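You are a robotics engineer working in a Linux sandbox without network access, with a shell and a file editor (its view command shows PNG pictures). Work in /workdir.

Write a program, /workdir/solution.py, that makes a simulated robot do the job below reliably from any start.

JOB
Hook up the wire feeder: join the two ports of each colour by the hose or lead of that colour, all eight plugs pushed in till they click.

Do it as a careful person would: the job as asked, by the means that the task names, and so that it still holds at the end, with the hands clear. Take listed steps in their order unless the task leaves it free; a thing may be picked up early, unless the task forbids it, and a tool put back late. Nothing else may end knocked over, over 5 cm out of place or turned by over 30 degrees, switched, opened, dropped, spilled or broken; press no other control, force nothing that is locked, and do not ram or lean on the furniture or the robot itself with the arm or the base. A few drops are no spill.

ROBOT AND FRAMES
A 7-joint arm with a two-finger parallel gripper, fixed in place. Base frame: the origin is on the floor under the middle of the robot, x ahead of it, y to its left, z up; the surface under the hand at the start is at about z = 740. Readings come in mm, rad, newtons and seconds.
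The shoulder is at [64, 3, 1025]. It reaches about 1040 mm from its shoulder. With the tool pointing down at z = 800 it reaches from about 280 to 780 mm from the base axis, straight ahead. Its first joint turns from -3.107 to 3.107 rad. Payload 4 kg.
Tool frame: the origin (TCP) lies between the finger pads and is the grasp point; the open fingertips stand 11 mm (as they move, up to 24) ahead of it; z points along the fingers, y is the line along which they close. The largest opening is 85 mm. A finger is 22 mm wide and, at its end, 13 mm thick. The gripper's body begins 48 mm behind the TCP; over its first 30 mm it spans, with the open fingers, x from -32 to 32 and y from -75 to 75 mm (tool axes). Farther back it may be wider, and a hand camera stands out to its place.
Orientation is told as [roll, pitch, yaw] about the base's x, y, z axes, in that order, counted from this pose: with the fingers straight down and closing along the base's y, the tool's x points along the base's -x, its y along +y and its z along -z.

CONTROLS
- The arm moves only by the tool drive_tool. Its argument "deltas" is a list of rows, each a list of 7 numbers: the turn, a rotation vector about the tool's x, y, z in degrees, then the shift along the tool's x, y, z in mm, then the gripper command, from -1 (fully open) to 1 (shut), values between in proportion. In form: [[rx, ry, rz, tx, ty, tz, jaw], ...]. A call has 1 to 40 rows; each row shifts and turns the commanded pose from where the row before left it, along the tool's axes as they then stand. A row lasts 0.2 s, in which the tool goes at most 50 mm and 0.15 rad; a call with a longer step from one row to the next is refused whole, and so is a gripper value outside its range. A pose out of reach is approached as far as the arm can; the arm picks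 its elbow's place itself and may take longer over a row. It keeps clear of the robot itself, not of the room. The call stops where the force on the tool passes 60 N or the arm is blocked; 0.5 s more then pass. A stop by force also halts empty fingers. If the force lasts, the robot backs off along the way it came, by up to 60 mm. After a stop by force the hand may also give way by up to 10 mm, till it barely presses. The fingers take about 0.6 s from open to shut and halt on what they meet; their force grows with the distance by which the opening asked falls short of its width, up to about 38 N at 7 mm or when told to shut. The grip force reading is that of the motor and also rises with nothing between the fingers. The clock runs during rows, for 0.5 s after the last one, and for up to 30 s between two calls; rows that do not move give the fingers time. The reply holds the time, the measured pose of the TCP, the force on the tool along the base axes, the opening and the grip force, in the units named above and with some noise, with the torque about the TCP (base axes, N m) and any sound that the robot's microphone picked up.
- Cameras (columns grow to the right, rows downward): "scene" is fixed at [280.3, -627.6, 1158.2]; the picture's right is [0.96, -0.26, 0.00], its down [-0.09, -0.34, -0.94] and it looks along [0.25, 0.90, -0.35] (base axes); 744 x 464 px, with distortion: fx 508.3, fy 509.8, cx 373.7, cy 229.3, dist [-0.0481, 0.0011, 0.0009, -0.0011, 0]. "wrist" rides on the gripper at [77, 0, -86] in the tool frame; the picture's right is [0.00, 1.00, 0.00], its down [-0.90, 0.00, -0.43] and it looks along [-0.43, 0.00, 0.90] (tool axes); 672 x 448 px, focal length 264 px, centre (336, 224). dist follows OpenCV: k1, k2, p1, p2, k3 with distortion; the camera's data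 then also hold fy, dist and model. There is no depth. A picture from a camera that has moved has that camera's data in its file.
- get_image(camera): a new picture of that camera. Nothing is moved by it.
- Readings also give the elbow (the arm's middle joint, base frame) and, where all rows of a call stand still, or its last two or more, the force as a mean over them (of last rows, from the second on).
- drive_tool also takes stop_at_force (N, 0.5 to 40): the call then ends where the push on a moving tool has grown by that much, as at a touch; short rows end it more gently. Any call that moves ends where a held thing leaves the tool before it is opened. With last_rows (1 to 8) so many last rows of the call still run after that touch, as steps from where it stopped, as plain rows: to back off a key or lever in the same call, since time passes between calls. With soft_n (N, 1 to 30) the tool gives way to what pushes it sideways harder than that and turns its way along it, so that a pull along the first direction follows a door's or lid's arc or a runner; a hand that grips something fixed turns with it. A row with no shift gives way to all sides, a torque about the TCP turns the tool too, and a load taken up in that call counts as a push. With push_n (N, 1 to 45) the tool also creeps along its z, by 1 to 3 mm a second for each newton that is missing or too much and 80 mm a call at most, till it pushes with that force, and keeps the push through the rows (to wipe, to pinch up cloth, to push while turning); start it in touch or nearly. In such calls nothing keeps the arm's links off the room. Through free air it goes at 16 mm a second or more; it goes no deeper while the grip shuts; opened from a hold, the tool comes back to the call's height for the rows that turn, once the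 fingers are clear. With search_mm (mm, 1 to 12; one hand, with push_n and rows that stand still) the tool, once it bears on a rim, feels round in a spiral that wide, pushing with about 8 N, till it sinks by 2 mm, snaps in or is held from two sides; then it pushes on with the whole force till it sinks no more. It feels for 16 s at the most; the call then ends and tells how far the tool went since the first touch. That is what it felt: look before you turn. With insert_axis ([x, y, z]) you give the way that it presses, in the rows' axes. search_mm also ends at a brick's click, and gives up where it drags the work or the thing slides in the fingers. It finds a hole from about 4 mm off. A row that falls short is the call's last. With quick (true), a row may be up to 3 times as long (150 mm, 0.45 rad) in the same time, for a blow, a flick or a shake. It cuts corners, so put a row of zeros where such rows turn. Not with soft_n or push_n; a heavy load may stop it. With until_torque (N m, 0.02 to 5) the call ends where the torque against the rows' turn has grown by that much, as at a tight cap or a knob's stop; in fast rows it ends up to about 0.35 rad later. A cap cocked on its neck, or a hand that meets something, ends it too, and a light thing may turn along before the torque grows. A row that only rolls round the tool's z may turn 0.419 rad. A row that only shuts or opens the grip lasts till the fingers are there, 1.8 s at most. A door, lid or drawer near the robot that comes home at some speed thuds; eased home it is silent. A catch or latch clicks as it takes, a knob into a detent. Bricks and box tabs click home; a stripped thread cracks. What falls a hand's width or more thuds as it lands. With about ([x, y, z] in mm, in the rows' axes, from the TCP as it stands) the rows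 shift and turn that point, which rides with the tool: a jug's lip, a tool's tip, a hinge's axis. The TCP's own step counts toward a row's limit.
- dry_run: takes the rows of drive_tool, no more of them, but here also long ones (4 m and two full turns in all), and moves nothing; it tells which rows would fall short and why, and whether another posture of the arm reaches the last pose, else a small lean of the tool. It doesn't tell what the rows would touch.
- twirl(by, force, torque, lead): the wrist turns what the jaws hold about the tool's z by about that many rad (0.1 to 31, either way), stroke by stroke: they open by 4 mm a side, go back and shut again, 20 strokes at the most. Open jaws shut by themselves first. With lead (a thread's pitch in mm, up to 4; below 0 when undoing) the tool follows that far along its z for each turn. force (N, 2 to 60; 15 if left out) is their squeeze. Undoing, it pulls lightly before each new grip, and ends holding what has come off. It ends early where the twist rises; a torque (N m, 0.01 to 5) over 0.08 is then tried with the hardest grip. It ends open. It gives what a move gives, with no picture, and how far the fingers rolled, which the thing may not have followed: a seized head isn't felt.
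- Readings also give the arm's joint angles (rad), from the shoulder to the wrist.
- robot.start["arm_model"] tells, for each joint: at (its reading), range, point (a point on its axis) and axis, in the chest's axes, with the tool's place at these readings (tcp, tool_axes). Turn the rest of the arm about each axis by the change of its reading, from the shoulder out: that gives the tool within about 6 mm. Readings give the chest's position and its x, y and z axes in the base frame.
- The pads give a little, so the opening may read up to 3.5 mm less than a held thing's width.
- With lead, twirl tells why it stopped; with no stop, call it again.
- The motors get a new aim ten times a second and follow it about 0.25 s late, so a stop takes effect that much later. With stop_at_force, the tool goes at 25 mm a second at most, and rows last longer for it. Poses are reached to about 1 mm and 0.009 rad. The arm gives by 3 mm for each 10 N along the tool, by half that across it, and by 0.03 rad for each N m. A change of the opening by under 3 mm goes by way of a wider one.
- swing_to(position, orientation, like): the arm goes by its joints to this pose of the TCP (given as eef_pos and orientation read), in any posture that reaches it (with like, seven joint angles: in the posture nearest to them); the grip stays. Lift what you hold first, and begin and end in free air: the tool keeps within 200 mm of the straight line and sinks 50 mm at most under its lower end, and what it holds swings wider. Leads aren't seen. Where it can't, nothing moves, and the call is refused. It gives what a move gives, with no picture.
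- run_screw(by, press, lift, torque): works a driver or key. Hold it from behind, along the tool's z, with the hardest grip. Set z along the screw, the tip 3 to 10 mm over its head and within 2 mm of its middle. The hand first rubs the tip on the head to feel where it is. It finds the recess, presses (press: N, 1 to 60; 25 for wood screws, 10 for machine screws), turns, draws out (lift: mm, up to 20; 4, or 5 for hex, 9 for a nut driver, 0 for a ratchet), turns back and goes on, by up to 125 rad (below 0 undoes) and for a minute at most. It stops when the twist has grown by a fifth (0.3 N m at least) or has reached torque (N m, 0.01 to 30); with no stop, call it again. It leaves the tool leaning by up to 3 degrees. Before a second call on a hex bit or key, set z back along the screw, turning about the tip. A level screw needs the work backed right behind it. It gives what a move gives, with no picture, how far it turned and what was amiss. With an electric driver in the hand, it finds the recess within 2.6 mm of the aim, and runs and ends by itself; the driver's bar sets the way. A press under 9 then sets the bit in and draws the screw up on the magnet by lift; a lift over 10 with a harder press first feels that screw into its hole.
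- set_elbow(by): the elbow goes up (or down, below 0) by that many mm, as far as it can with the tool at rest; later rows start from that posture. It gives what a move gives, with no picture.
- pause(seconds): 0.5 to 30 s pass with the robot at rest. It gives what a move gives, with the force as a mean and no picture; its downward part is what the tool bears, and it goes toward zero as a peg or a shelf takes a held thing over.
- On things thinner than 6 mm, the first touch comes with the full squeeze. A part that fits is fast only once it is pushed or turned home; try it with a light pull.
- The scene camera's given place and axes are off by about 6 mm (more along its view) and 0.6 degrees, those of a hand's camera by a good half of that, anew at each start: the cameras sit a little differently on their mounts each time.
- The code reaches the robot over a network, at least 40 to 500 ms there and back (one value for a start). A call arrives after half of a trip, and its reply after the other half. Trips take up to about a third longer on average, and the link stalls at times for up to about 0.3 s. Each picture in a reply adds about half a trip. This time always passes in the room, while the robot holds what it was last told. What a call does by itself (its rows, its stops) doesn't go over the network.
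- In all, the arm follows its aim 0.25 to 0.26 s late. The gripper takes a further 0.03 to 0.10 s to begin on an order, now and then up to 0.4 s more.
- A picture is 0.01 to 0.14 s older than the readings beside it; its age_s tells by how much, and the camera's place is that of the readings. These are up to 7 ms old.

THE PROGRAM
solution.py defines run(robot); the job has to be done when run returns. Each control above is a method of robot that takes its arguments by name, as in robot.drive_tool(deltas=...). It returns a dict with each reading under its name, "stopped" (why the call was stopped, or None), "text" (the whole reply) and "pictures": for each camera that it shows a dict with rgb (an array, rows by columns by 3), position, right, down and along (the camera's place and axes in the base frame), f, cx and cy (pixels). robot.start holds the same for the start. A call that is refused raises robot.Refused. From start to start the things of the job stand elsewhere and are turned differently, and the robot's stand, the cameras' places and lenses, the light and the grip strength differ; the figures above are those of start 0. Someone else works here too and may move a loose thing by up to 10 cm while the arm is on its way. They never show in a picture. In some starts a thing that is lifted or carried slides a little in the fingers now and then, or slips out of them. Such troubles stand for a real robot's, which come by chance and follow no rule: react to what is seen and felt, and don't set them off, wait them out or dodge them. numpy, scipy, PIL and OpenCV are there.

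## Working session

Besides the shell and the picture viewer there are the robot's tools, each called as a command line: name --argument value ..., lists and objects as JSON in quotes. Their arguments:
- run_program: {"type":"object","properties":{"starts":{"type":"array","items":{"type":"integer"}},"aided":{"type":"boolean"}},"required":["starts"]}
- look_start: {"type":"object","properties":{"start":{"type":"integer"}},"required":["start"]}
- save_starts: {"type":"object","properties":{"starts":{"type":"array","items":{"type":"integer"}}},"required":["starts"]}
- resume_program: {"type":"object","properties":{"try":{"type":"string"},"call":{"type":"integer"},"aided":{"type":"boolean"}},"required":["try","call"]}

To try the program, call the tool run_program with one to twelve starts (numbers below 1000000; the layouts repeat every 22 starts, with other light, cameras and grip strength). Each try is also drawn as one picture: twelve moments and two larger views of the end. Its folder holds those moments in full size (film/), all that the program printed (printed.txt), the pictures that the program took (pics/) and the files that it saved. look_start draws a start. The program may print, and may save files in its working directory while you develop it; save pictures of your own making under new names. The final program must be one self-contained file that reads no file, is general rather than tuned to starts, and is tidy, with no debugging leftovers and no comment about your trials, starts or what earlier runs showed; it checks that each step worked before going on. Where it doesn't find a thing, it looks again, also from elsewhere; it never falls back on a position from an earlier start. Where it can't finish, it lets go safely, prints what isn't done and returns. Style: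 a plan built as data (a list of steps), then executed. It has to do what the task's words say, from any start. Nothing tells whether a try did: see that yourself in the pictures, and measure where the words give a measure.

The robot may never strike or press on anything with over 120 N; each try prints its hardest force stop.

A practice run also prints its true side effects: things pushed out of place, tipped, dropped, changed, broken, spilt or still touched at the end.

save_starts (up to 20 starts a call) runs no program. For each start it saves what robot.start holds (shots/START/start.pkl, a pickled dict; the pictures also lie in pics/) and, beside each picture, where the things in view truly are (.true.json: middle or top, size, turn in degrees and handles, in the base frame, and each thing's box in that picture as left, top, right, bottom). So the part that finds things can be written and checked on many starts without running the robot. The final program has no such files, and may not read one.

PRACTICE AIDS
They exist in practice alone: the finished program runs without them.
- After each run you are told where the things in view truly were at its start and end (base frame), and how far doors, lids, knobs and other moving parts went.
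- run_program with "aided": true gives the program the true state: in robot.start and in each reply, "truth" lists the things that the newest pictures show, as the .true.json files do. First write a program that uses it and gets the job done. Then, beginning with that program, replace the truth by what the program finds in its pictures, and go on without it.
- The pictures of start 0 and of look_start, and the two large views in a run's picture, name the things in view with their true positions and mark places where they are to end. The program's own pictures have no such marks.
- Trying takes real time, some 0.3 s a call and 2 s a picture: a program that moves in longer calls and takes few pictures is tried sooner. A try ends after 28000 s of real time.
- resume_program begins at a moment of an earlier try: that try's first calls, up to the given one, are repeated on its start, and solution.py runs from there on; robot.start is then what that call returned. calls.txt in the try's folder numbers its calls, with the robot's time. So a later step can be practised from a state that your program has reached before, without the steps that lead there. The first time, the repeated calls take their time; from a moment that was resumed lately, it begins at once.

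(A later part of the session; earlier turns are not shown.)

```bash
cd /workdir && cat src/60_job.py src/70_plan.py
```

```text
# ----------------------------------------------------------------------------------- the job

# Where the hand camera stands to look: s, d, height over the bench, yaw from the panel's, tilt.
PORT_VIEWS = ((-170, 190, 190, 0, 27), (-60, 170, 160, -35, 27), (-230, 150, 140, 35, 30), (-20, 120, 190, 0, 5),
              (-30, 160, 160, 35, 27), (200, 160, 160, -35, 27), (170, 130, 140, 0, 22))
BENCH_VIEWS = tuple((s, 200, 320, 0, -8) for s in (-340, -150, 40, 230))
OUTER_VIEWS = ((420, 170, 300, 20, -8), (130, 270, 300, 0, -15), (-250, 270, 300, 0, -15), (-520, 170, 300, -20, -8))
SEAT_VIEWS = tuple((s, 165, 200, 0, 17) for s in (-195, -60, 60, 195))
CAMERA_AT = np.array([77.0, 0.0, -86.0])

CARRY_HEIGHT = 65.0
CROSSING_HEIGHT = 100.0
LOOSE_OPENING = 2 * BARREL_RADIUS + 4
# Where a plug lies in the tool's axes when it is gripped well, and the most that it may lie back and down.
GOOD_GRIP = np.array([-1.0, 0.0, 17.8])
MOST_BACK = 5.0
MOST_DOWN = 21.3
SNAG = 8.0
MOVES_PER_TRY = 6


def good_grip(plug):
    """The pose in which the fingers have a level plug deep between them and stay off the panel as it goes in."""
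    pose = Pose(plug.at, plug.yaw, TILTS[0])
    return pose.shifted(-pose.axes @ GOOD_GRIP)


class Job:
    """The steps of the job, and what the robot knows so far."""

    def __init__(self, robot):
        self.robot, self.arm = robot, Arm(robot)
        self.mount = np.zeros(7)
        self.panel = self.planner = self.held = self.order = None
        self.views, self.tried = [], []
        self.searches = 0

    # Looking and getting about.

    def look(self):
        return View(self.robot.get_image(camera="wrist")["pictures"]["wrist"], self.mount, self.arm.opening)

    def look_from(self, s, d, height, yaw, tilt):
        """Looks with the camera at that place before the panel, or as near to it as the arm reaches."""
        pose = Pose(self.panel.place(s, d, self.panel.bench_z + height), self.panel.yaw + yaw, tilt)
        pose = pose.shifted(-pose.axes @ CAMERA_AT)
        while not self.arm.reaches(pose) and distance(pose.at, HOME[0].at) > 50:
            pose = pose.shifted(10 * unit(HOME[0].at - pose.at))
        self.travel(pose)
        return self.look()

    def look_along(self, stations):
        """Looks from a row of stations, beginning at its nearer end."""
        self.rise()
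        self.arm.width = WIDE_OPEN
        return [self.look_from(*station) for station in sorted(stations, reverse=bool(self.panel.s(self.arm.at) > 0))]

    def travel(self, goal):
        """Takes the empty hand to a pose, over the leads and clear of the machines."""
        panel, arm = self.panel, self.arm
        start = arm.pose
        lowest = min(start.at[2], goal.at[2])
        if lowest > panel.bench_z + 70 and all(panel.clearance(start.towards(goal, share), arm.width) > 12
                                               for share in np.linspace(0, 1, 12)):
            return arm.go(goal)
        way = []
        for pose in (start, goal):
            over = pose._replace(at=at_height(pose.at, max(pose.at[2], panel.bench_z + 130)))
            out = over.shifted(-max(0.0, 120 - panel.d(over.at)) * panel.inward)
            while not arm.reaches(out._replace(yaw=arm.wound(out.at, out.yaw))) and distance(out.at, HOME[0].at) > 250:
                out = out.shifted(10 * unit((HOME[0].at - out.at) * [1, 1, 0]))
            way.append((over if arm.reaches(over) else out, out))
        return arm.go(way[0][0], way[0][1], way[1][1], way[1][0], goal)

    def rise(self):
        """Lifts the hand out of what is on the bench, giving way to a hose that it hooks, and away from the panel."""
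        arm, panel = self.arm, self.panel
        height = panel.bench_z + 100
        for _ in range(6):
            if arm.at[2] > height - 5 or arm.move(arm.pose._replace(at=at_height(arm.at, height)), step=5, guard=SNAG):
                break
            arm.move(arm.pose.shifted(15 * unit(arm.force + 0.01 * UP)), step=5, guard=SNAG)
        if arm.at[2] < height + 25 or panel.d(arm.at) < 80:
            up = arm.pose._replace(at=at_height(arm.at, max(arm.at[2], height)))
            arm.move(up, up.shifted(35 * UP - max(0.0, 100 - panel.d(up.at)) * panel.inward))

    def survey(self):
        """Charts the bench anew, unless nothing has been touched since the last time."""
        if self.planner is None:
            if not self.arm.turned_over:
                self.rise()
                self.arm.move(self.arm.pose._replace(at=HOME[0].at))
                self.turn_wrist_over()
            self.views = []
            self.chart_from(BENCH_VIEWS)
        return self.planner

    def chart_from(self, stations):
        self.views += self.look_along(stations)
        self.note_empty_ports(self.views)
        self.planner = Planner(self.arm, Chart(self.panel, self.views), self.tried)

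    def note_empty_ports(self, views):
        for port in self.panel.ports:
            if port.taken and not shows_plug(views, self.panel, port):
                print("A %s plug has come out of its port." % port.colour)
                port.taken, self.planner = False, None

    # Gripping and carrying.

    def come_down(self, grip):
        """Lowers the fingers to a grip till they touch. Gives how far above the bench they stopped."""
        arm, pose = self.arm, grip.pose
        self.planner = None
        arm.go(pose.shifted(32 * UP), step=25)
        arm.settle(pose.shifted(32 * UP))
        if arm.move(pose.shifted(9 * UP), step=5, guard=4):
            arm.move(pose.shifted(-6 * UP), step=1.5, guard=2.5)
        return arm.at[2] - pose.at[2]

    def close(self):
        """Shuts the fingers, with room under them for their swing."""
        arm = self.arm
        swing = lowest_corner(arm.axes, 2 * BARREL_RADIUS) - lowest_corner(arm.axes, arm.width)
        if swing > 1.0:
            arm.go(arm.pose.shifted(arm.axes[:, 2] * swing / arm.axes[2, 2]))
        arm.grip(0.0)

    def measure(self, plug):
        """Looks at a loose plug from one side and then from above. Gives it, and a grip on it."""
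        arm, planner, lying = self.arm, self.planner, self.planner.chart.z
        grip = planner.plug_grip(plug)[0]
        sides = [grip.pose.shifted(HOVER + 40 * UP + side * 70 * heading(plug.yaw + 90)) for side in (-1, 1)]
        arm.width = grip.width
        self.travel(max(sides, key=lambda pose: (self.panel.clearance(pose, grip.width) > 10,
                                                 -distance(pose.at, arm.shoulder))))
        views = [self.look()]
        plug, share = fit_plug(views, plug, np.array([8.0, 8.0, 1.0, 12.0, 4.0]))
        if share > 0.4:
            grip = planner.plug_grip(plug)[0] or grip
            arm.width = grip.width
            arm.go(grip.pose.shifted(HOVER))
            guess, start = plug._replace(at=at_height(plug.at, lying), pitch=0.0), [0, 0, plug.at[2] - lying, 0, 0]
            views.append(self.look())
            plug, share = fit_plug(views, guess, np.array([8.0, 8.0, 4.0, 12.0, 8.0]), start)
        if plug.at[2] < lying + 1.5 and abs(plug.pitch) < 3.5:
            plug = plug._replace(at=at_height(plug.at, lying), pitch=0.0)
        grip = planner.plug_grip(plug)[0]
        if share < 0.6 or not (grip and points_true(views[-1], plug) and planner.winds_true(plug)):
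            raise Trouble("the %s plug does not lie as it was charted" % plug.colour)
        arm.width = grip.width
        return plug, grip

    def hold(self, plug):
        """Checks that the fingers have shut on a plug, which they push to their middle, and notes how it lies."""
        arm = self.arm
        offset, across = (plug.at - arm.at) @ arm.axes, heading(arm.yaw + 90) @ arm.axes
        self.held = Plug(plug.colour, offset - across * offset[1] / across[1], 0.0, plug.pitch - arm.tilt)
        if abs(arm.opening - 2 * BARREL_RADIUS) > 2.0:
            raise Trouble("the fingers do not hold the %s plug by its barrel" % plug.colour)

    def regrip(self, plug):
        """Grips a plug anew, and well, while the bench or its port bears it."""
        self.arm.slide(good_grip(plug), LOOSE_OPENING)
        self.hold(plug)

    def take(self, plug):
        """Grips a loose plug. If only the fingertips get hold of it, it is set down and gripped anew."""
        arm, planner = self.arm, self.planner
        plug, grip = self.measure(plug)
        if self.come_down(grip) > 9 + plug.at[2] - planner.chart.z:
            raise Trouble("something is under the fingers beside the %s plug" % plug.colour)
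        self.close()
        self.hold(plug)
        if self.held.at[2] > MOST_DOWN or arm.tilt > STEEPEST_GOOD_TILT:
            plug = self.in_hand()
            at = planner.bare_place(plug, self.holding(plug.at, plug.yaw).tilt)
            if at is not None:
                there = self.holding(at, plug.yaw)
                self.carry(arm.pose.shifted(12 * UP), there.shifted(12 * UP))
                arm.move(there, step=2.0, guard=4)
                self.regrip(self.in_hand()._replace(pitch=0.0))

    def in_hand(self):
        """The held plug in the base frame. It is kept in the tool's axes, with its pitch less the tool's tilt."""
        arm, held = self.arm, self.held
        return Plug(held.colour, arm.at + arm.axes @ held.at, arm.yaw, held.pitch + arm.tilt)

    def check_grip(self):
        """Looks at how the plug sits in the fingers now, for it may have slid."""
        arm, view, guess = self.arm, self.look(), self.in_hand()
        spread = np.array([4.0, 0.5, 1.5, 1.5, 12.0])
        fits = [fit_plug([view], guess, spread)]
        if fits[0][1] < 0.8:
            fits += [fit_plug([view], guess, spread, [x, 0, 0, 0, pitch]) for x in (-5, 5) for pitch in (-20, 0, 20)]
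        plug, share = max(fits, key=lambda fit: fit[1])
        self.held = Plug(plug.colour, (plug.at - arm.at) @ arm.axes * [1, 0, 1], 0.0, plug.pitch - arm.tilt)
        if share < 0.55 or abs(arm.opening - 2 * BARREL_RADIUS) > 2.0 or self.held.at[0] > BARREL_HALF - 2:
            raise Trouble("the %s plug does not sit well in the fingers" % guess.colour)

    def holding(self, at, yaw):
        """The pose that has the held plug at a place, as level as the hand may lean."""
        pose = Pose(at, yaw, float(np.clip(-self.held.pitch, 2.0, 36.0)))
        return pose.shifted(-pose.axes @ self.held.at)

    def carry(self, *way):
        """Goes slowly along the poses. If the hand or the lead snags, it goes back the way it came."""
        arm, options = self.arm, {"step": 5.0, "turn": 3.0, "guard": SNAG}
        poses, held = [arm.pose, *arm.between(way, 4.5, 2.7)], arm.holds
        arrived = arm.move(*way, **options)
        if held and not arm.holds:
            raise Trouble("the lead has slipped out of the fingers")
        if not arrived:
            passed = int(np.argmin([distance(pose.at, arm.at) + abs(pose.yaw - arm.yaw) for pose in poses]))
            arm.move(*poses[passed::-1], **options)
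            raise Trouble("the hand or the lead has snagged")

    def let_go(self):
        """Sets down whatever the fingers hold, opens them and lifts them clear."""
        arm, panel = self.arm, self.panel
        self.held = self.planner = None
        if panel is None:
            return
        if arm.holds:
            if arm.at[2] > panel.bench_z + 45 and panel.d(arm.at) < 90:
                arm.move(arm.pose.shifted((panel.d(arm.at) - 90) * panel.inward), step=5, guard=SNAG)
            arm.move(arm.pose._replace(at=at_height(arm.at, panel.bench_z + 20)), step=4, guard=3)
            arm.grip(PLUG_OPENING)
        self.rise()

    # The moves.

    def short(self):
        """How far the held plug is from being seated."""
        return self.panel.d(self.in_hand().at) - SEATED_D

    def ease(self):
        """Gives way to the force on the hand, by as much as the arm is sprung."""
        for _ in range(3):
            if np.linalg.norm(self.arm.force) > 5:
                self.arm.move(self.arm.pose.shifted(0.2 * self.arm.force))

    def press(self):
        """Pushes the held plug on till it bottoms in its port. Tells whether it clicked."""
        self.arm.move(self.arm.pose.shifted((self.short() + 16) * self.panel.inward), step=1.5, guard=24)
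        clicked = self.arm.clicked
        self.ease()
        return clicked

    def push_home(self, port):
        """Pushes the held plug into a port. Tells whether it has latched; if not, it is drawn back."""
        arm, panel, inward = self.arm, self.panel, self.panel.inward
        seat = self.holding(seated_plug(panel, port).at, panel.yaw)
        if abs(self.held.pitch + seat.tilt) > 6:
            raise Trouble("the %s plug is askew in the fingers" % port.colour)
        if self.short() > 18:
            self.carry(seat.shifted(-23 * inward))
            arm.settle(seat.shifted(-23 * inward))
        arm.move(seat.shifted(7 * inward), step=2.0, guard=6)
        if not arm.clicked and self.short() > 9:
            arm.note(self.robot.drive_tool(deltas=arm.still(3), push_n=20, search_mm=4,
                                           insert_axis=(inward @ arm.axes).tolist()))
        clicked = arm.clicked
        if self.short() < 9:
            if self.held.at[0] > MOST_BACK:
                self.ease()
                self.regrip(seated_plug(panel, port, self.short()))
            clicked = self.press() or clicked
        if self.short() < 2.5 and (clicked or not arm.move(arm.pose.shifted(-8 * inward), step=0.8, guard=9)):
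            return True
        self.ease()
        arm.move(arm.pose.shifted((self.short() - 32) * inward), step=4, guard=15)
        return False

    def release(self):
        self.held = None
        self.arm.grip(PLUG_OPENING)
        self.rise()

    def plug_in(self, plug, port):
        """Takes a plug to a port. It is turned late, so that the other end of its lead is not swung far out."""
        arm, panel = self.arm, self.panel
        self.take(plug)
        here = self.in_hand().at
        low, high = sorted((panel.s(here), panel.s(port.at)))
        crossing = any(other.taken and other.colour != port.colour and low - 20 < panel.s(other.at) < high + 20
                       for other in panel.ports)
        height = panel.bench_z + (CROSSING_HEIGHT if crossing else CARRY_HEIGHT)
        over = panel.place(panel.s(port.at), 75, height)
        self.carry(arm.pose.shifted(12 * UP),
                   self.holding(panel.place(panel.s(here), max(panel.d(here), 75), height), arm.yaw),
                   self.holding(over - 10 * panel.inward, panel.yaw + np.clip(arm.yaw - panel.yaw, -65, 65)),
                   self.holding(over + 10 * panel.inward, panel.yaw),
                   self.holding(port.at - 55 * panel.inward, panel.yaw))
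        for _ in range(3):
            self.check_grip()
            if self.push_home(port):
                port.taken = True
                return self.release()
        raise Trouble("the %s plug does not go in" % port.colour)

    def reseat(self, port, proud):
        """Pushes home a plug that stands proud of its port."""
        plug = seated_plug(self.panel, port, proud)
        self.planner, self.arm.width = None, PLUG_OPENING
        self.travel(good_grip(plug).shifted(HOVER))
        self.carry(good_grip(plug))
        self.close()
        self.hold(plug)
        self.press()
        self.release()

    def shift(self, colour, spot, grip, there):
        """Takes a hose between the fingers, carries it to another place and lays it down."""
        arm, panel = self.arm, self.panel
        lift = (35.0 if self.planner.chart.plugs[colour] else 95.0) * UP
        arm.width = grip.width
        self.travel(grip.pose.shifted(HOVER))
        spots = Chart(panel, [self.look()]).spots(colour)
        near = min(spots, key=lambda other: distance(other.at, spot.at), default=None)
        if near is None or distance(near.at, spot.at) > 25:
            raise Trouble("the %s hose does not lie as it was charted" % colour)
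        across = heading(grip.pose.yaw + 90)
        self.come_down(grip._replace(pose=grip.pose.shifted((near.at - spot.at) @ across * across)))
        self.close()
        if not 2.5 < arm.opening < 10:
            raise Trouble("the fingers do not hold the %s hose" % colour)
        seated = panel.ports_of(colour, [True])
        slack = 0.2 * lift[2] * unit((seated[0].at - arm.at) * [1, 1, 0]) if seated else 0.0
        self.carry(arm.pose.shifted(lift + slack), there.shifted(lift), there.shifted(12 * UP))
        self.let_go()

    def rake(self, at, grip):
        """Puts the shut fingers behind a lead and draws it out from the panel."""
        arm, panel = self.arm, self.panel
        arm.width = grip.width
        self.travel(grip.pose.shifted(HOVER - 15 * panel.inward))
        if self.come_down(grip) > 5:
            raise Trouble("the fingers have no room behind the lead")
        start = arm.pose.shifted(1.2 * UP)
        self.carry(start, start.shifted(-max(50.0, 95 - panel.d(at)) * panel.inward))
        arm.go(arm.pose.shifted(12 * panel.inward + 10 * UP))
        self.rise()

    def make(self, move):
        """Makes a move, and notes where it was tried or, if it has laid a lead down, where to."""
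        self.tried.append((move.action, move.at))
        getattr(self, move.action)(*move.arguments)
        if move.goal is not None:
            self.tried[-1] = ("lay", move.goal)

    # The steps.

    def turn_wrist_over(self):
        self.arm.swing(*STRAIGHT_WRIST)
        self.arm.swing(*HOME)

    def find_ports(self):
        """Finds the row of ports from afar, then measures it and the camera's mount from near by."""
        views, panel, aside = [], None, 25.0 * self.searches * (-1) ** self.searches
        self.mount, self.searches = np.zeros(7), self.searches + 1
        for azimuth in (25, -15, 65, -55, 105):
            self.arm.go(Pose(at_height(460 * heading(azimuth), BENCH_Z + 270), azimuth - 5.0, 20.0))
            views.append(self.look())
            panel = row_of(views)
            if panel and len(panel.ports) >= 6:
                break
        if not panel:
            raise Trouble("the ports are not in sight")
        self.panel, mount = panel, self.mount
        views += [self.look_from(s + aside, *rest) for s, *rest in PORT_VIEWS]
        for reaches in ((9.0, 5.0), (7.0, 4.0, 2.5)):
            panel, mount, misfit = calibrate(views, row_of(views) or panel, mount, reaches)
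        if sorted(port.colour for port in panel.ports) != sorted(2 * COLOURS) or misfit > 0.6:
            raise Trouble("two ports of each colour are not clear in the pictures")
        self.panel, self.mount = panel, mount

    def rank_leads(self):
        """Leads with ports between those of another come first; otherwise those that lie nearer to the panel."""
        def rank(colour):
            first, last = (self.panel.ports.index(port) for port in self.panel.ports_of(colour))
            return last - first, self.survey().depth_of(colour)

        self.order = sorted(COLOURS, key=rank)

    def clear_of_panel(self, colour):
        """Draws a lead out from the panel if it has to be, while no plugs stand in the way."""
        for _ in range(MOVES_PER_TRY):
            planner = self.survey()
            plugs = planner.chart.plugs[colour]
            if not plugs or any(planner.plug_grips(plug) for plug in plugs):
                return
            move = planner.next_move(colour)
            if not move:
                return
            self.make(move)

    def connect(self, colour):
        """Sees to it that both plugs of a lead are in their ports."""
        for _ in range(MOVES_PER_TRY):
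            if not self.panel.ports_of(colour, [False]):
                return
            move = self.survey().next_move(colour)
            if not move:
                self.chart_from(OUTER_VIEWS)
                move = self.planner.next_move(colour)
            if not move:
                raise Trouble("there is no place to take hold of the %s lead" % colour)
            self.make(move)
        if self.panel.ports_of(colour, [False]):
            raise Trouble("the %s lead does not come to lie where its plug can be gripped" % colour)

    def inspect(self):
        """Looks whether each plug is still fully in, and pushes home those that stand proud."""
        panel, views = self.panel, self.look_along(SEAT_VIEWS)
        self.note_empty_ports(views)
        proud = {port: stands_proud(views, panel, port) for port in panel.ports if port.taken}
        for port in proud:
            if proud[port] > 1.0:
                self.reseat(port, proud[port])
        if max(proud.values(), default=0.0) > 2.0:
            raise Trouble("a plug stood proud of its port")

    def park(self):
        self.rise()
        self.travel(HOME[0])


# ---------------------------------------------------------------------------------- the plan

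Step = namedtuple("Step", "action arguments tries", defaults=((), 4))
ROUNDS = 3

OPENING = [Step(Job.turn_wrist_over), Step(Job.find_ports), Step(Job.rank_leads)]
CLOSING = [Step(Job.park)]


def plan(order):
    return ([Step(Job.clear_of_panel, (colour,), 2) for colour in order]
            + [Step(Job.connect, (colour,), 6) for colour in order]
            + [Step(Job.inspect)])


def execute(job, steps):
    """Does the steps in their order, each with a few tries. Gives the actions that did not work out.

    A fit that breaks down on a poor picture raises a ValueError, and is one more reason to look again.
    """
    failed = []
    for step in steps:
        for _ in range(step.tries):
            try:
                step.action(job, *step.arguments)
                break
            except (Trouble, job.robot.Refused, ValueError) as trouble:
                print("%s: %s" % (step.action.__name__, trouble))
                job.let_go()
        else:
            failed.append(step.action)
    return failed


def left_to_do(job, failed):
    left = ["a %s port has no plug" % port.colour for port in job.panel.ports if not port.taken]
    return left + ["not all plugs were seen to be fully in"] * (Job.inspect in failed)


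def run(robot):
    job = Job(robot)
    if any(execute(job, [step]) for step in OPENING):
        print("Not done: the ports and leads were not found, and no lead is hooked up.")
        return
    for _ in range(ROUNDS):
        left = left_to_do(job, execute(job, plan(job.order)))
        if not left:
            break
    execute(job, CLOSING)
    print("Not done: %s." % "; ".join(left) if left else "All eight plugs are in.")
```

```bash
cd /workdir && cat src/55_planner.py
```

```text
# -------------------------------------------------------------------- choosing the next move

PLUG_OPENING = 28.0
HOSE_OPENING = 22.0
HOVER = 55.0 * UP
TILTS = (12.0, 22.0, 5.0, 30.0)
RAKE_TILT = 20.0
STEEPEST_GOOD_TILT = 25.0
# Where it is cramped the hand stands off to the left or right: how far, how much wider it opens, its roll and tilt.
STANCES = [(aside, wider, 0.0, tilt) for aside, wider in ((0, 0), (4, -2), (-4, -2), (17, 30), (-17, 30))
           for tilt in TILTS]
LEANING_STANCES = [(17 * side, 30, -8.0 * side, tilt) for side in (1, -1) for tilt in (12.0, 5.0)]
# The costs of moves are reckoned in mm of detour.
PERCH_COST = 120.0
CRAMPED_COST = 200.0
LOOSEN_COST = 450.0
LOOP_COST = 700.0
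RETRY_COST = 200.0

Grip = namedtuple("Grip", "pose width")
Move = namedtuple("Move", "cost action at arguments goal", defaults=(None,))


def footprint(grip):
    """The patch of the bench under and between the open fingers."""
    pose, half = grip.pose, grip.width / 2 + 12
    marks = grid((-11, 0, 11), np.linspace(-half, half, 13))
    return pose.at + 18 * pose.axes[:, 2] + marks @ np.array([heading(pose.yaw), heading(pose.yaw + 90)])


def on_bench(panel, pose, width):
    """The grip that has a pose's place between the fingers and their tips on the bench."""
    axes = pose.axes
    rise = panel.bench_z + lowest_corner(axes, width) - pose.at[2]
    return Grip(pose.shifted(axes[:, 2] * rise / axes[2, 2]), width)


class Planner:
    """Chooses grips and moves from a chart of the bench and from the moves that were tried before."""

    def __init__(self, arm, chart, tried):
        self.arm, self.chart, self.panel, self.tried = arm, chart, chart.panel, tried

    def repeats(self, action, at, within=30.0):
        return sum(name == action and distance(place, at) < within for name, place in self.tried)

    def move(self, cost, action, at, *arguments, goal=None):
        return Move(cost + RETRY_COST * self.repeats(action, at), action, at, arguments, goal)

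    def next_move(self, colour):
        """The best move toward getting a plug of a lead in, or None."""
        moves = self.takes(colour)
        if all(move.cost > LOOSEN_COST for move in moves):
            moves += self.loosenings(colour)
        return min(moves, key=lambda move: move.cost, default=None)

    # Grips.

    def can_set_down(self, grip, room=2.0):
        return (self.arm.reaches(grip.pose) and self.arm.reaches(grip.pose.shifted(HOVER))
                and self.panel.clearance(grip.pose, grip.width) > room)

    def grips(self, at, yaw, opening, stances=STANCES):
        """The grips on something on the bench, with the hand along a yaw, for which it has reach and room."""
        for aside, wider, roll, tilt in stances:
            pose = Pose(at + aside * heading(yaw + 90), self.arm.wound(at, yaw), tilt, roll)
            grip = on_bench(self.panel, pose, opening + wider)
            if self.can_set_down(grip):
                yield grip

    def plug_grips(self, plug):
        """The grips on a plug, the best first."""
        return sorted(self.grips(plug.at, plug.yaw, PLUG_OPENING, STANCES + LEANING_STANCES), key=self.flaws)

    def flaws(self, grip):
        """Whether a grip has only the fingers' corners on the plug, and whether it nearly grazes the panel."""
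        return grip.pose.tilt > STEEPEST_GOOD_TILT, self.panel.clearance(*grip) < 5.0

    def in_loop(self, at):
        """Tells whether a place is within the loop of a connected lead, where the fingers may hook it."""
        return self.chart.read(self.chart.loops, at)[0] > 0.5

    def free_grip(self, colour, grips):
        """The first of these grips whose fingers come down on the bare bench, or None."""
        return next((grip for grip in grips if self.chart.gaps(colour, footprint(grip))[0] > 2.5), None)

    def plug_grip(self, plug):
        """A grip on a plug, or None; and whether its fingers will perch on another hose."""
        grips = self.plug_grips(plug)
        grip = self.free_grip(plug.colour, grips)
        if grip:
            return grip, False
        return next((grip for grip in grips if grip.width <= PLUG_OPENING
                     and self.chart.gaps(plug.colour, footprint(grip))[1] > 2.5), None), True

    def bare_place(self, plug, tilt):
        """The nearest place on the bare bench to set down a plug, held with that tilt, and grip it anew; or None."""
        seated = self.panel.ports_of(plug.colour, [True])
        steps = np.arange(-80.0, 81.0, 8.0)
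        for by in sorted(grid(steps, steps, [0.0]), key=np.linalg.norm):
            at = at_height(plug.at + by, self.chart.z)
            grips = [on_bench(self.panel, Pose(at, plug.yaw, each), PLUG_OPENING) for each in (tilt, TILTS[0])]
            if (all(distance(at, port.at) < distance(plug.at, port.at) + 5 for port in seated)
                    and self.chart.read(self.chart.inland, at)[0] > 35
                    and all(self.chart.gaps(plug.colour, footprint(grip))[0] > 10 and self.can_set_down(grip, 5.0)
                            for grip in grips)):
                return at
        return None

    # Taking a plug to its port.

    def resting_place(self, port, side, length, radius=145.0, bend=90.0):
        """Where a lead runs, that far from its plug in a port, when it bends to one side and then goes straight."""
        turn = min(np.radians(bend), max(0.0, length - BOOT_END) / radius)
        straight = max(0.0, length - BOOT_END - radius * turn)
        s = self.panel.s(port.at) + side * (radius * (1 - np.cos(turn)) + straight * np.sin(turn))
        d = SEATED_D + BOOT_END + radius * np.sin(turn) + straight * np.cos(turn)
        at = self.panel.place(s, d, self.panel.bench_z + HOSE_RADIUS)
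        return Spot(at, self.panel.yaw + 180 - side * np.degrees(turn))

    def open_side(self, colour):
        """For a lead that is in one port, the way along the panel to its other port."""
        (taken,), (empty,) = (self.panel.ports_of(colour, [state]) for state in (True, False))
        return np.sign(self.panel.s(empty.at) - self.panel.s(taken.at))

    def port_for(self, plug):
        """The port for a plug, and its cost. It is better to pull a lead along than to push it."""
        panel, ports = self.panel, self.panel.ports_of(plug.colour, [False])
        if len(ports) == 1:
            return ports[0], 0.0
        ends = [other.at for other in self.chart.plugs[plug.colour] if other is not plug]
        tail = panel.s(ends[0] if ends else plug.at - LEAD_LENGTH[plug.colour] * heading(plug.yaw))
        side = 1 if tail > panel.s(plug.at) else -1
        port = ports[0] if side > 0 else ports[1]
        rest = panel.s(self.resting_place(port, side, LEAD_LENGTH[plug.colour]).at)
        return port, 0.5 * max(0.0, side * (rest - tail)) + 100 * (panel.ends[0] < rest < panel.ends[1])

    def winds_true(self, plug):
        """Tells whether the wrist can turn a plug to face the panel without putting a loop in its lead."""
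        turn = self.arm.wound(plug.at, plug.yaw) - self.panel.yaw
        if self.panel.ports_of(plug.colour, [True]):
            return -60 < self.open_side(plug.colour) * turn < 190
        return abs(turn) < 170

    def takes(self, colour):
        moves = []
        for plug in self.chart.plugs[colour]:
            (grip, perched), (port, cost) = self.plug_grip(plug), self.port_for(plug)
            if grip and self.winds_true(plug) and self.chart.read(self.chart.inland, plug.at)[0] > 15:
                cost += CRAMPED_COST * (grip.pose.roll != 0 or any(self.flaws(grip)))
                cost += PERCH_COST * perched + LOOP_COST * self.in_loop(plug.at)
                moves.append(self.move(cost, "plug_in", plug.at, plug, port))
        return moves

    def depth_of(self, colour):
        """How far from the panel a lead lies."""
        return np.mean([self.panel.d(spot.at) for spot in self.chart.spots(colour)] or [0.0])

    # Moving a lead so that a plug of it can be taken.

    def loosenings(self, colour):
        def cost(plug):
            return self.port_for(plug)[1] + max(0.0, 3 * (distance(plug.at, self.arm.shoulder) - 750))

        plug = min(self.chart.plugs[colour], key=cost, default=None)
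        return self.shifts(colour, plug) + (self.rakes(plug) if plug else [])

    def crowding(self, colour, place):
        """How bad a place is for a plug: near other leads, the bench's edge or the machines, out of reach, or tried."""
        grip = on_bench(self.panel, Pose(place.at, self.arm.wound(place.at, place.yaw), TILTS[0]), PLUG_OPENING)
        gap = self.chart.gaps(colour, footprint(grip))[0]
        cost = 4 * max(0.0, 25 - gap) + 10 * max(0.0, 8 - gap)
        cost += 3 * max(0.0, 15 - self.chart.gaps(colour, place.at + NOSE_END * heading(place.yaw))[0])
        cost += 3 * max(0.0, 75 - self.chart.read(self.chart.inland, place.at)[0])
        cost += 4 * max(0.0, 35 - self.panel.clearance(*grip))
        cost += RETRY_COST * (self.repeats("plug_in", place.at) + self.repeats("lay", place.at, 20.0) / 2)
        return cost + 300 * (self.in_loop(place.at) or not self.arm.reaches(grip.pose.shifted(2 * HOVER)))

    def curves(self, port):
        """The ways in which a lead may lie from its port: cost, place of its end, radius and bend; the best first."""
        curves = []
        for radius, bend in grid(np.arange(80, 181, 20), (70, 90, 105, 120)):
            end = self.resting_place(port, self.open_side(port.colour), LEAD_LENGTH[port.colour], radius, bend)
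            cost = self.crowding(port.colour, end) + 0.2 * abs(radius - 130) + abs(bend - 90)
            curves.append((cost, end, radius, bend))
        return sorted(curves, key=lambda entry: entry[0])[:12]

    def clearings(self, colour, end):
        """Places for the end of a loose lead, about parallel to the panel, and their costs; the best first."""
        parallel = self.panel.yaw + 90 * np.sign(wrap(end.yaw - self.panel.yaw))
        turn = wrap(parallel - end.yaw)
        yaw = end.yaw + turn - np.clip(turn, -15, 15)
        places = []
        for along, across in grid(np.arange(-60, 161, 20), np.arange(-120, 121, 15)):
            place = Spot(end.at + along * heading(yaw) + across * heading(yaw + 90), yaw)
            if np.hypot(along, across) > 25:
                places.append((self.crowding(colour, place) + 0.2 * np.hypot(along, across) + max(0.0, -along), place))
        return sorted(places, key=lambda entry: entry[0])[:12]

    def shifts(self, colour, plug):
        """Moves that take a lead by its hose to a better place."""
        panel, seated = self.panel, self.panel.ports_of(colour, [True])
        spots = [spot for spot in self.chart.spots(colour) if self.chart.read(self.chart.inland, spot.at)[0] > 25
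                 and all(distance(spot.at, port.at) > 85 for port in seated)]
        if not spots:
            return []
        if plug:
            end = Spot(plug.at, plug.yaw)
        elif seated:
            end = max(spots, key=lambda spot: distance(spot.at, seated[0].at))
        else:
            end = min(spots, key=lambda spot: distance(spot.at, self.arm.shoulder))
        places, moves = self.curves(seated[0]) if seated else self.clearings(colour, end), []
        for spot, half in itertools.product(spots, (0, 180)):
            grip = self.free_grip(colour, self.grips(spot.at, spot.yaw + half, HOSE_OPENING))
            for cost, place, *curve in places if grip else []:
                at, turn = self.curved(seated[0], spot, plug, *curve) if seated else self.moved(spot, end, place)
                there = on_bench(panel, Pose(at, grip.pose.yaw + turn, grip.pose.tilt), HOSE_OPENING)
                if distance(at, spot.at) > 20 and self.can_set_down(there, 5.0):
                    cost += LOOSEN_COST + distance(spot.at, end.at) + abs(grip.width - HOSE_OPENING)
                    cost += PERCH_COST * (self.free_grip(colour, [there]) is None)
                    cost += LOOP_COST / 2 * (self.in_loop(spot.at) or self.in_loop(at))
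                    moves.append(self.move(cost, "shift", spot.at, colour, spot, grip, there.pose, goal=place.at))
        return moves

    def curved(self, port, spot, plug, *curve):
        """Where a spot of a lead goes, and how far it turns, to lie in a curve from its port."""
        length = chord = distance(spot.at, port.at) - SEATED_D
        onward = spot.at - port.at
        if plug:
            length = min(LEAD_LENGTH[port.colour] - distance(spot.at, plug.at), 1.3 * chord)
            onward = plug.at - spot.at if distance(spot.at, plug.at) < 150 else onward
        goal, away = self.resting_place(port, self.open_side(port.colour), length, *curve), self.panel.yaw + 180
        yaw = spot.yaw + 180 * (heading(spot.yaw) @ onward < 0)
        return goal.at, wrap(goal.yaw - away) - wrap(yaw - away)

    @staticmethod
    def moved(spot, end, place):
        """Where a spot of a lead goes, and how far it turns, for the lead's end to come to a place."""
        turn = place.yaw - end.yaw
        return place.at + Rotation.from_euler("z", turn, degrees=True).apply(spot.at - end.at), turn

    def rakes(self, plug):
        """Moves that draw a loose lead out from the panel with the shut fingers."""
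        panel, moves = self.panel, []
        if panel.d(plug.at) > 60:
            return []
        for at, thickness in [(plug.at, 14.0)] + [(spot.at, 8.0) for spot in self.chart.spots(plug.colour)]:
            for spare in (6.0, 3.0, 0.0):
                behind = at_height(at + (thickness + spare + 11) * panel.inward, panel.bench_z + 4)
                grip = on_bench(panel, Pose(behind, panel.yaw, RAKE_TILT), 0.0)
                if panel.d(at) < 70 and self.can_set_down(grip, 1.0):
                    cost = LOOSEN_COST + distance(at, plug.at) + 130 - 5 * spare
                    moves.append(self.move(cost, "rake", at, at, grip))
                    break
        return moves
```

```bash
cd /workdir && cat src/20_view.py src/30_panel.py src/40_plug.py
```

```text
# ------------------------------------------------------------------------------ the pictures

# For each colour: the middle and half width of its hues, and its least saturation.
HUES = {"red": (0, 18, 0.42), "green": (137, 27, 0.38), "blue": (221, 16, 0.50), "yellow": (53, 13, 0.54)}
# For each colour: a mix of red, green and blue that is high on it and low on all that is near it.
CONTRAST = {"red": (1.0, -1.0, 0.0), "green": (-1.0, 1.0, 0.0), "blue": (-0.5, -0.5, 1.0), "yellow": (0.5, 0.7, -1.5)}


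class View:
    """A picture of the hand camera. The mount corrects the camera's shift, turn and focal length."""

    def __init__(self, picture, mount, opening):
        self.rgb, self.opening = picture["rgb"], opening
        self.centre = np.array([picture["cx"], picture["cy"]], float)
        axes = np.column_stack([picture[name] for name in ("right", "down", "along")])
        self.given = (np.array(picture["position"], float), Rotation.from_matrix(axes).as_matrix(), picture["f"])
        self.remount(mount)
        hsv = cv2.cvtColor(cv2.GaussianBlur(self.rgb.astype(np.float32), (0, 0), 0.6), cv2.COLOR_RGB2HSV)
        hue, saturation, self.value = hsv[..., 0], hsv[..., 1], hsv[..., 2]
        self.masks = {colour: (np.abs(wrap(hue - middle)) < half) & (saturation > least) & (self.value > 35)
                      for colour, (middle, half, least) in HUES.items()}
        self.black = self.value < 0.45 * np.percentile(self.value, 65)
        self.wood = (hue > 20) & (hue < 85) & (saturation > 0.08) & (saturation < 0.5) & (self.value > 45)

    def remount(self, mount):
        at, axes, focal = self.given
        self.at = at + axes @ mount[:3]
        self.axes = axes @ Rotation.from_rotvec(mount[3:6], degrees=True).as_matrix()
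        self.focal = focal + mount[6]

    def project(self, points):
        local = (points - self.at) @ self.axes
        return self.centre + self.focal * local[..., :2] / np.maximum(local[..., 2:], 1.0)

    def cast(self, pixels, origin, normal):
        """Where the pixels' rays meet a plane."""
        flat = (np.asarray(pixels, float) - self.centre) / self.focal
        rays = np.concatenate([flat, np.ones_like(flat[..., :1])], -1) @ self.axes.T
        return self.at + rays * (((origin - self.at) @ normal) / (rays @ normal))[..., None]

    def clear(self, pixels):
        """Tells for each pixel whether it is in the picture and not on the hand."""
        across, row = np.abs(pixels[..., 0] - self.centre[0]), pixels[..., 1]
        below = row - self.centre[1] - 18 - 0.15 * self.opening
        finger = (below > 0) & (across > 0.97 * self.opening - 6) & (across < 1.15 * self.opening + 40 + 1.6 * below)
        return (across < self.centre[0] - 4) & (row > 3) & (below < 90) & ~finger

    def chroma(self, colour):
        """The contrast of a colour with light and shade taken out."""
        return 250 * self.contrast(colour) / (cv2.GaussianBlur(self.rgb.sum(2, np.float32), (0, 0), 0.7) + 40)

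    def contrast(self, colour):
        return cv2.GaussianBlur(self.rgb.astype(np.float32) @ np.float32(CONTRAST[colour]), (0, 0), 0.7)


def sample(image, pixels):
    return ndimage.map_coordinates(image, [pixels[..., 1], pixels[..., 0]], output=float, order=1, cval=0.0)


def find_edges(image, pixels, outward, reach):
    """For each pixel, the place within reach along its normal where the image falls most steeply.

    Gives the places and how far the image falls there (0 where there is no edge).
    """
    offsets = np.arange(-reach - 1.0, reach + 1.01, 0.5)
    profiles = sample(image, pixels[:, None] + outward[:, None] * offsets[:, None])
    fall = profiles[:, :-4] - profiles[:, 4:]
    each, best = np.arange(len(pixels)), fall.argmax(1)
    inner = np.clip(best, 1, fall.shape[1] - 2)
    before, peak, after = (fall[each, inner + shift] for shift in (-1, 0, 1))
    fine = np.clip((before - after) / np.minimum(2 * (before - 2 * peak + after), -1e-6), -1, 1)
    return pixels + outward * (offsets[inner + 2] + 0.5 * fine)[:, None], np.where(best == inner, peak, 0.0)


# --------------------------------------------------------------------------------- the panel

class Port:
    def __init__(self, colour, at):
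        self.colour, self.at, self.taken = colour, at, False


class Panel:
    """The face that holds the ports. Its yaw is the way a plug goes in."""

    def __init__(self, yaw, ports):
        self.yaw, self.inward, self.along = yaw, heading(yaw), heading(yaw + 90)
        self.ports = sorted(ports, key=lambda port: port.at @ self.along)
        self.origin = at_height(np.mean([port.at for port in ports], 0), 0.0)
        self.bench_z = self.ports[0].at[2] - PORT_HEIGHT
        self.ends = (self.s(self.ports[0].at) - 40.0, self.s(self.ports[-1].at) + 40.0)

    def place(self, s, d, z):
        s, d, z = (np.asarray(value, float)[..., None] for value in (s, d, z))
        return self.origin + s * self.along - d * self.inward + z * UP

    def s(self, points):
        return (points - self.origin) @ self.along

    def d(self, points):
        return (self.origin - points) @ self.inward

    def clearance(self, pose, width):
        """How far the hand stays from the port blocks, the machines behind them and the seated plugs."""
        points = pose.at + hand_points(width) @ pose.axes.T
        s, d, height = self.s(points), self.d(points), points[:, 2] - self.bench_z
        beside = np.maximum(self.ends[0] - s, s - self.ends[1])
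        gaps = [np.max([beside, d, height - BLOCK_HEIGHT], 0), np.max([beside, d + 20, height - 270], 0)]
        for port in self.ports:
            radius, length = (10.0, SEATED_D + BOOT_END) if port.taken else (13.0, 3.0)
            gaps.append(np.maximum(np.hypot(s - self.s(port.at), height - PORT_HEIGHT) - radius, d - length))
        return float(np.min(gaps))

    def ports_of(self, colour, taken=(False, True)):
        return [port for port in self.ports if port.colour == colour and port.taken in taken]


def find_rings(view):
    """The ports that a view shows: coloured rings of the right size on a dark ground."""
    rings = []
    for colour, mask in view.masks.items():
        for outline in cv2.findContours(mask.astype(np.uint8), cv2.RETR_EXTERNAL, cv2.CHAIN_APPROX_NONE)[0]:
            hull = cv2.convexHull(outline)
            if len(hull) < 7:
                continue
            centre, sizes, angle = cv2.fitEllipse(hull)
            if not 0 < min(sizes) <= max(sizes) < 300:
                continue
            at = view.cast(centre, (BENCH_Z + PORT_HEIGHT) * UP, UP)
            depth = (at - view.at) @ view.axes[:, 2]
            if not 0.8 < max(sizes) * depth / view.focal / (2 * RING_RADIUS) < 1.35:
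                continue
            turns = np.linspace(0, 2 * np.pi, 32, endpoint=False)
            spokes = np.column_stack([np.cos(turns), np.sin(turns)]) * sizes / 2
            spokes = spokes @ np.array([heading(angle)[:2], heading(angle + 90)[:2]])
            inside, rim = (sample(mask, centre + spokes * share) for share in (0.45, 0.85))
            ground = np.percentile(sample(view.value, centre + spokes * 1.25), 70)
            if (inside.mean() < 0.25 and rim.mean() > 0.55
                    and ground < 0.7 * np.median(sample(view.value, centre + spokes * 0.85))):
                rings.append(Port(colour, at))
    return rings


def row_of(views):
    """The panel that most of the rings in these views line up on, or None."""
    groups = []
    for ring in (ring for view in views for ring in find_rings(view)):
        for group in groups:
            if group[0].colour == ring.colour and np.linalg.norm(group[0].at - ring.at) < 25:
                group.append(ring)
                break
        else:
            groups.append([ring])
    ports = [Port(group[0].colour, np.median([ring.at for ring in group], 0)) for group in groups]
    lines = [[port for port in ports if abs((port.at - a.at) @ np.cross(unit(b.at - a.at), UP)) < 12]
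             for a, b in itertools.combinations(ports, 2) if np.linalg.norm(b.at - a.at) > 100]
    ports = max(lines, key=len, default=[])
    if len(ports) < 4:
        return None
    points = np.array([port.at for port in ports])
    inward = np.cross(np.linalg.svd(points - points.mean(0))[2][0], UP)
    return Panel(yaw_of(inward * np.sign(inward @ points.mean(0))), ports)


def ring_edges(view, panel, port, reach):
    """Pixels on the outer edge of a port's ring; none unless nearly all of it is in view."""
    turns = np.linspace(0, 2 * np.pi, 40, endpoint=False)
    spokes = np.outer(np.cos(turns), panel.along) + np.outer(np.sin(turns), UP)
    pixels = view.project(port.at + RING_RADIUS * spokes)
    tangents = np.roll(pixels, -1, 0) - np.roll(pixels, 1, 0)
    outward = tangents[:, ::-1] * [1, -1] / np.linalg.norm(tangents, axis=1)[:, None]
    outward *= np.sign(np.sum(outward * (pixels - pixels.mean(0))))
    edges, falls = find_edges(view.contrast(port.colour), pixels, outward, reach)
    good = (falls > max(8.0, 0.4 * np.median(falls))) & view.clear(edges)
    return edges[good] if good.mean() > 0.8 else edges[:0]


def calibrate(views, panel, mount, reaches):
    """Fits the ports and the camera's mount together to the rings in all views.

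    Gives the panel, the mount and the remaining misfit in pixels.
    """
    for reach in reaches:
        edges = [[(view, ring_edges(view, panel, port, reach)) for view in views] for port in panel.ports]
        edges = [[(view, pixels) for view, pixels in sightings if len(pixels)] for sightings in edges]
        ports = [port for port, sightings in zip(panel.ports, edges) if sightings]
        if len(ports) < 4:
            raise Trouble("too few ports are in sight")
        panel = Panel(panel.yaw, ports)
        seen = [(view, index, pixels) for index, sightings in enumerate(filter(None, edges))
                for view, pixels in sightings]

        def unpack(values):
            yaw, origin = panel.yaw + values[7], panel.origin + values[8] * panel.inward
            return Panel(yaw, [Port(port.colour, origin + s * heading(yaw + 90) + values[9] * UP)
                               for port, s in zip(panel.ports, values[12:])])

        def misfit(values):
            fitted = unpack(values)
            for view in views:
                view.remount(values[:7])
            parts = [values[:7] / [4, 4, 4, 0.4, 0.4, 0.4, 1.0], values[11:12]]
            for view, index, pixels in seen:
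                centre = fitted.ports[index].at
                spokes = view.cast(pixels, centre, fitted.inward) - centre
                lengths = np.linalg.norm(spokes, axis=1)
                gaps = np.linalg.norm(pixels - view.project(centre + spokes * (values[10] / lengths)[:, None]), axis=1)
                parts.append(gaps * np.sign(lengths - values[10]) - values[11])
            return np.concatenate(parts)

        start = [*mount, 0, 0, panel.ports[0].at[2], RING_RADIUS, 0, *(panel.s(port.at) for port in panel.ports)]
        fit = least_squares(misfit, start, loss="soft_l1", f_scale=0.4, x_scale="jac", max_nfev=30)
        misfit(fit.x)
        panel, mount = unpack(fit.x), fit.x[:7]
    return panel, mount, float(np.median(np.abs(fit.fun)))


# --------------------------------------------------------------------------------- the plugs

class Plug(namedtuple("Plug", "colour at yaw pitch")):
    """A plug. Its nose points along the yaw, and upward by the pitch."""

    @property
    def axes(self):
        return Rotation.from_euler("yz", [-self.pitch, self.yaw], degrees=True).as_matrix()

    def changed(self, by):
        """Shifted along its own axes by the first three values; the last two add to yaw and pitch."""
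        return Plug(self.colour, self.at + self.axes @ by[:3], self.yaw + by[3], self.pitch + by[4])


def plug_outline(view, plug):
    """The points of a plug, in its own axes, where a view sees its colour end; and their normals in the picture."""
    eye = (view.at - plug.at) @ plug.axes
    facing = np.degrees(np.arctan2(eye[2], eye[1]))
    grazing = np.degrees(np.arccos(min(BARREL_RADIUS / np.hypot(*eye[1:]), 1.0)))
    forward, parts = np.array([1.0, 0.0, 0.0]), []

    def spoke(turn):
        return np.roll(heading(facing + turn), 1)

    def arc(x, radius, turns, out, flare=0.0):
        parts.extend((x * forward + radius * spoke(turn), spoke(turn + 90), out * forward + flare * spoke(turn))
                     for turn in turns)

    for turn in (-grazing, grazing):
        parts.extend((x * forward + BARREL_RADIUS * spoke(turn), forward, spoke(turn)) for x in np.linspace(-10, 10, 9))
    arc(BARREL_HALF, BARREL_RADIUS, np.linspace(-50, 50, 9), 1.0)
    arc(-BOOT_END, 3.2, np.linspace(-35, 35, 4), 1.0)
    if eye[0] < -BARREL_HALF - 10:
        arc(-BARREL_HALF, 5.2, np.linspace(-50, 50, 6), -1.0)
        arc(-BARREL_HALF + 0.7, BARREL_RADIUS - 0.3, (-130, -118, -106, 106, 118, 130), -1.0, 1.0)
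    else:
        arc(-BARREL_HALF + 0.7, BARREL_RADIUS - 0.3, np.linspace(-50, 50, 9), -1.0)
    points, tangents, outs = (np.array(column) for column in zip(*parts))
    pixels, ahead, outside = (view.project(plug.at + (points + step) @ plug.axes.T) for step in (0, tangents, outs))
    normals = (ahead - pixels)[:, ::-1] * [1, -1] / np.maximum(distance(ahead, pixels), 1e-6)[:, None]
    return points, normals * np.sign(np.sum(normals * (outside - pixels), 1))[:, None]


def fit_plug(views, guess, spread, start=None):
    """Fits a plug to its outline in the views. The spread tells how far it may be off the guess.

    Gives the plug and the share of the outline that the pictures bear out.
    """
    change = np.zeros(5) if start is None else np.array(start, float)
    for reach, kind in ((7.0, View.chroma), (4.0, View.chroma), (2.5, View.contrast), (2.0, View.contrast)):
        plug, seen, count = guess.changed(change), [], 0
        for view in views:
            points, normals = plug_outline(view, plug)
            pixels = view.project(plug.at + points @ plug.axes.T)
            edges, falls = find_edges(kind(view, plug.colour), pixels, normals, reach)
            good = falls > 6.0
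            seen.append((view, points[good], normals[good], edges[good]))
            count += len(points)

        def misfit(values):
            moved = guess.changed(values)
            axes = moved.axes
            gaps = [np.sum(normals * (edges - view.project(moved.at + points @ axes.T)), 1)
                    for view, points, normals, edges in seen]
            return np.concatenate([0.7 * values / spread, *gaps])

        fit = least_squares(misfit, change, loss="soft_l1", f_scale=0.6, max_nfev=12)
        change = fit.x
    return guess.changed(change), float(np.sum(np.abs(fit.fun[5:]) < 1.2) / count)


def points_true(view, plug):
    """Tells whether the black boot of a plug is behind its barrel and the bright nose before it."""
    marks = [plug.at + grid(way * np.array([17, 19, 21]), (-1, 1), (3,)) @ plug.axes.T for way in (-1, 1)]
    boot, nose = (sample(view.value, view.project(points)).mean() for points in marks)
    return boot < 0.7 * nose


def seated_plug(panel, port, proud=0.0):
    return Plug(port.colour, port.at - (SEATED_D + proud) * panel.inward, panel.yaw, 0.0)


def nearest_view(views, at):
    return min(views, key=lambda view: (not view.clear(view.project(at)), distance(view.at, at)))


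def shows_plug(views, panel, port):
    """Tells whether a barrel of a port's colour stands out of it."""
    plug = seated_plug(panel, port)
    view = nearest_view(views, plug.at)
    marks = plug.at + grid((-9, -6, -3), (-4, 0, 4), (BARREL_RADIUS - 1,)) @ plug.axes.T
    return sample(view.masks[port.colour], view.project(marks)).mean() > 0.25


def stands_proud(views, panel, port):
    """How far the plug in a port stands out of its seat."""
    plug, spread = seated_plug(panel, port), np.array([10.0, 0.7, 0.7, 2.0, 2.0])
    fits = [fit_plug([nearest_view(views, plug.at)], plug, spread, [x, 0, 0, 0, 0]) for x in (0, -6, -12)]
    return panel.d(max(fits, key=lambda fit: fit[1])[0].at) - SEATED_D
```

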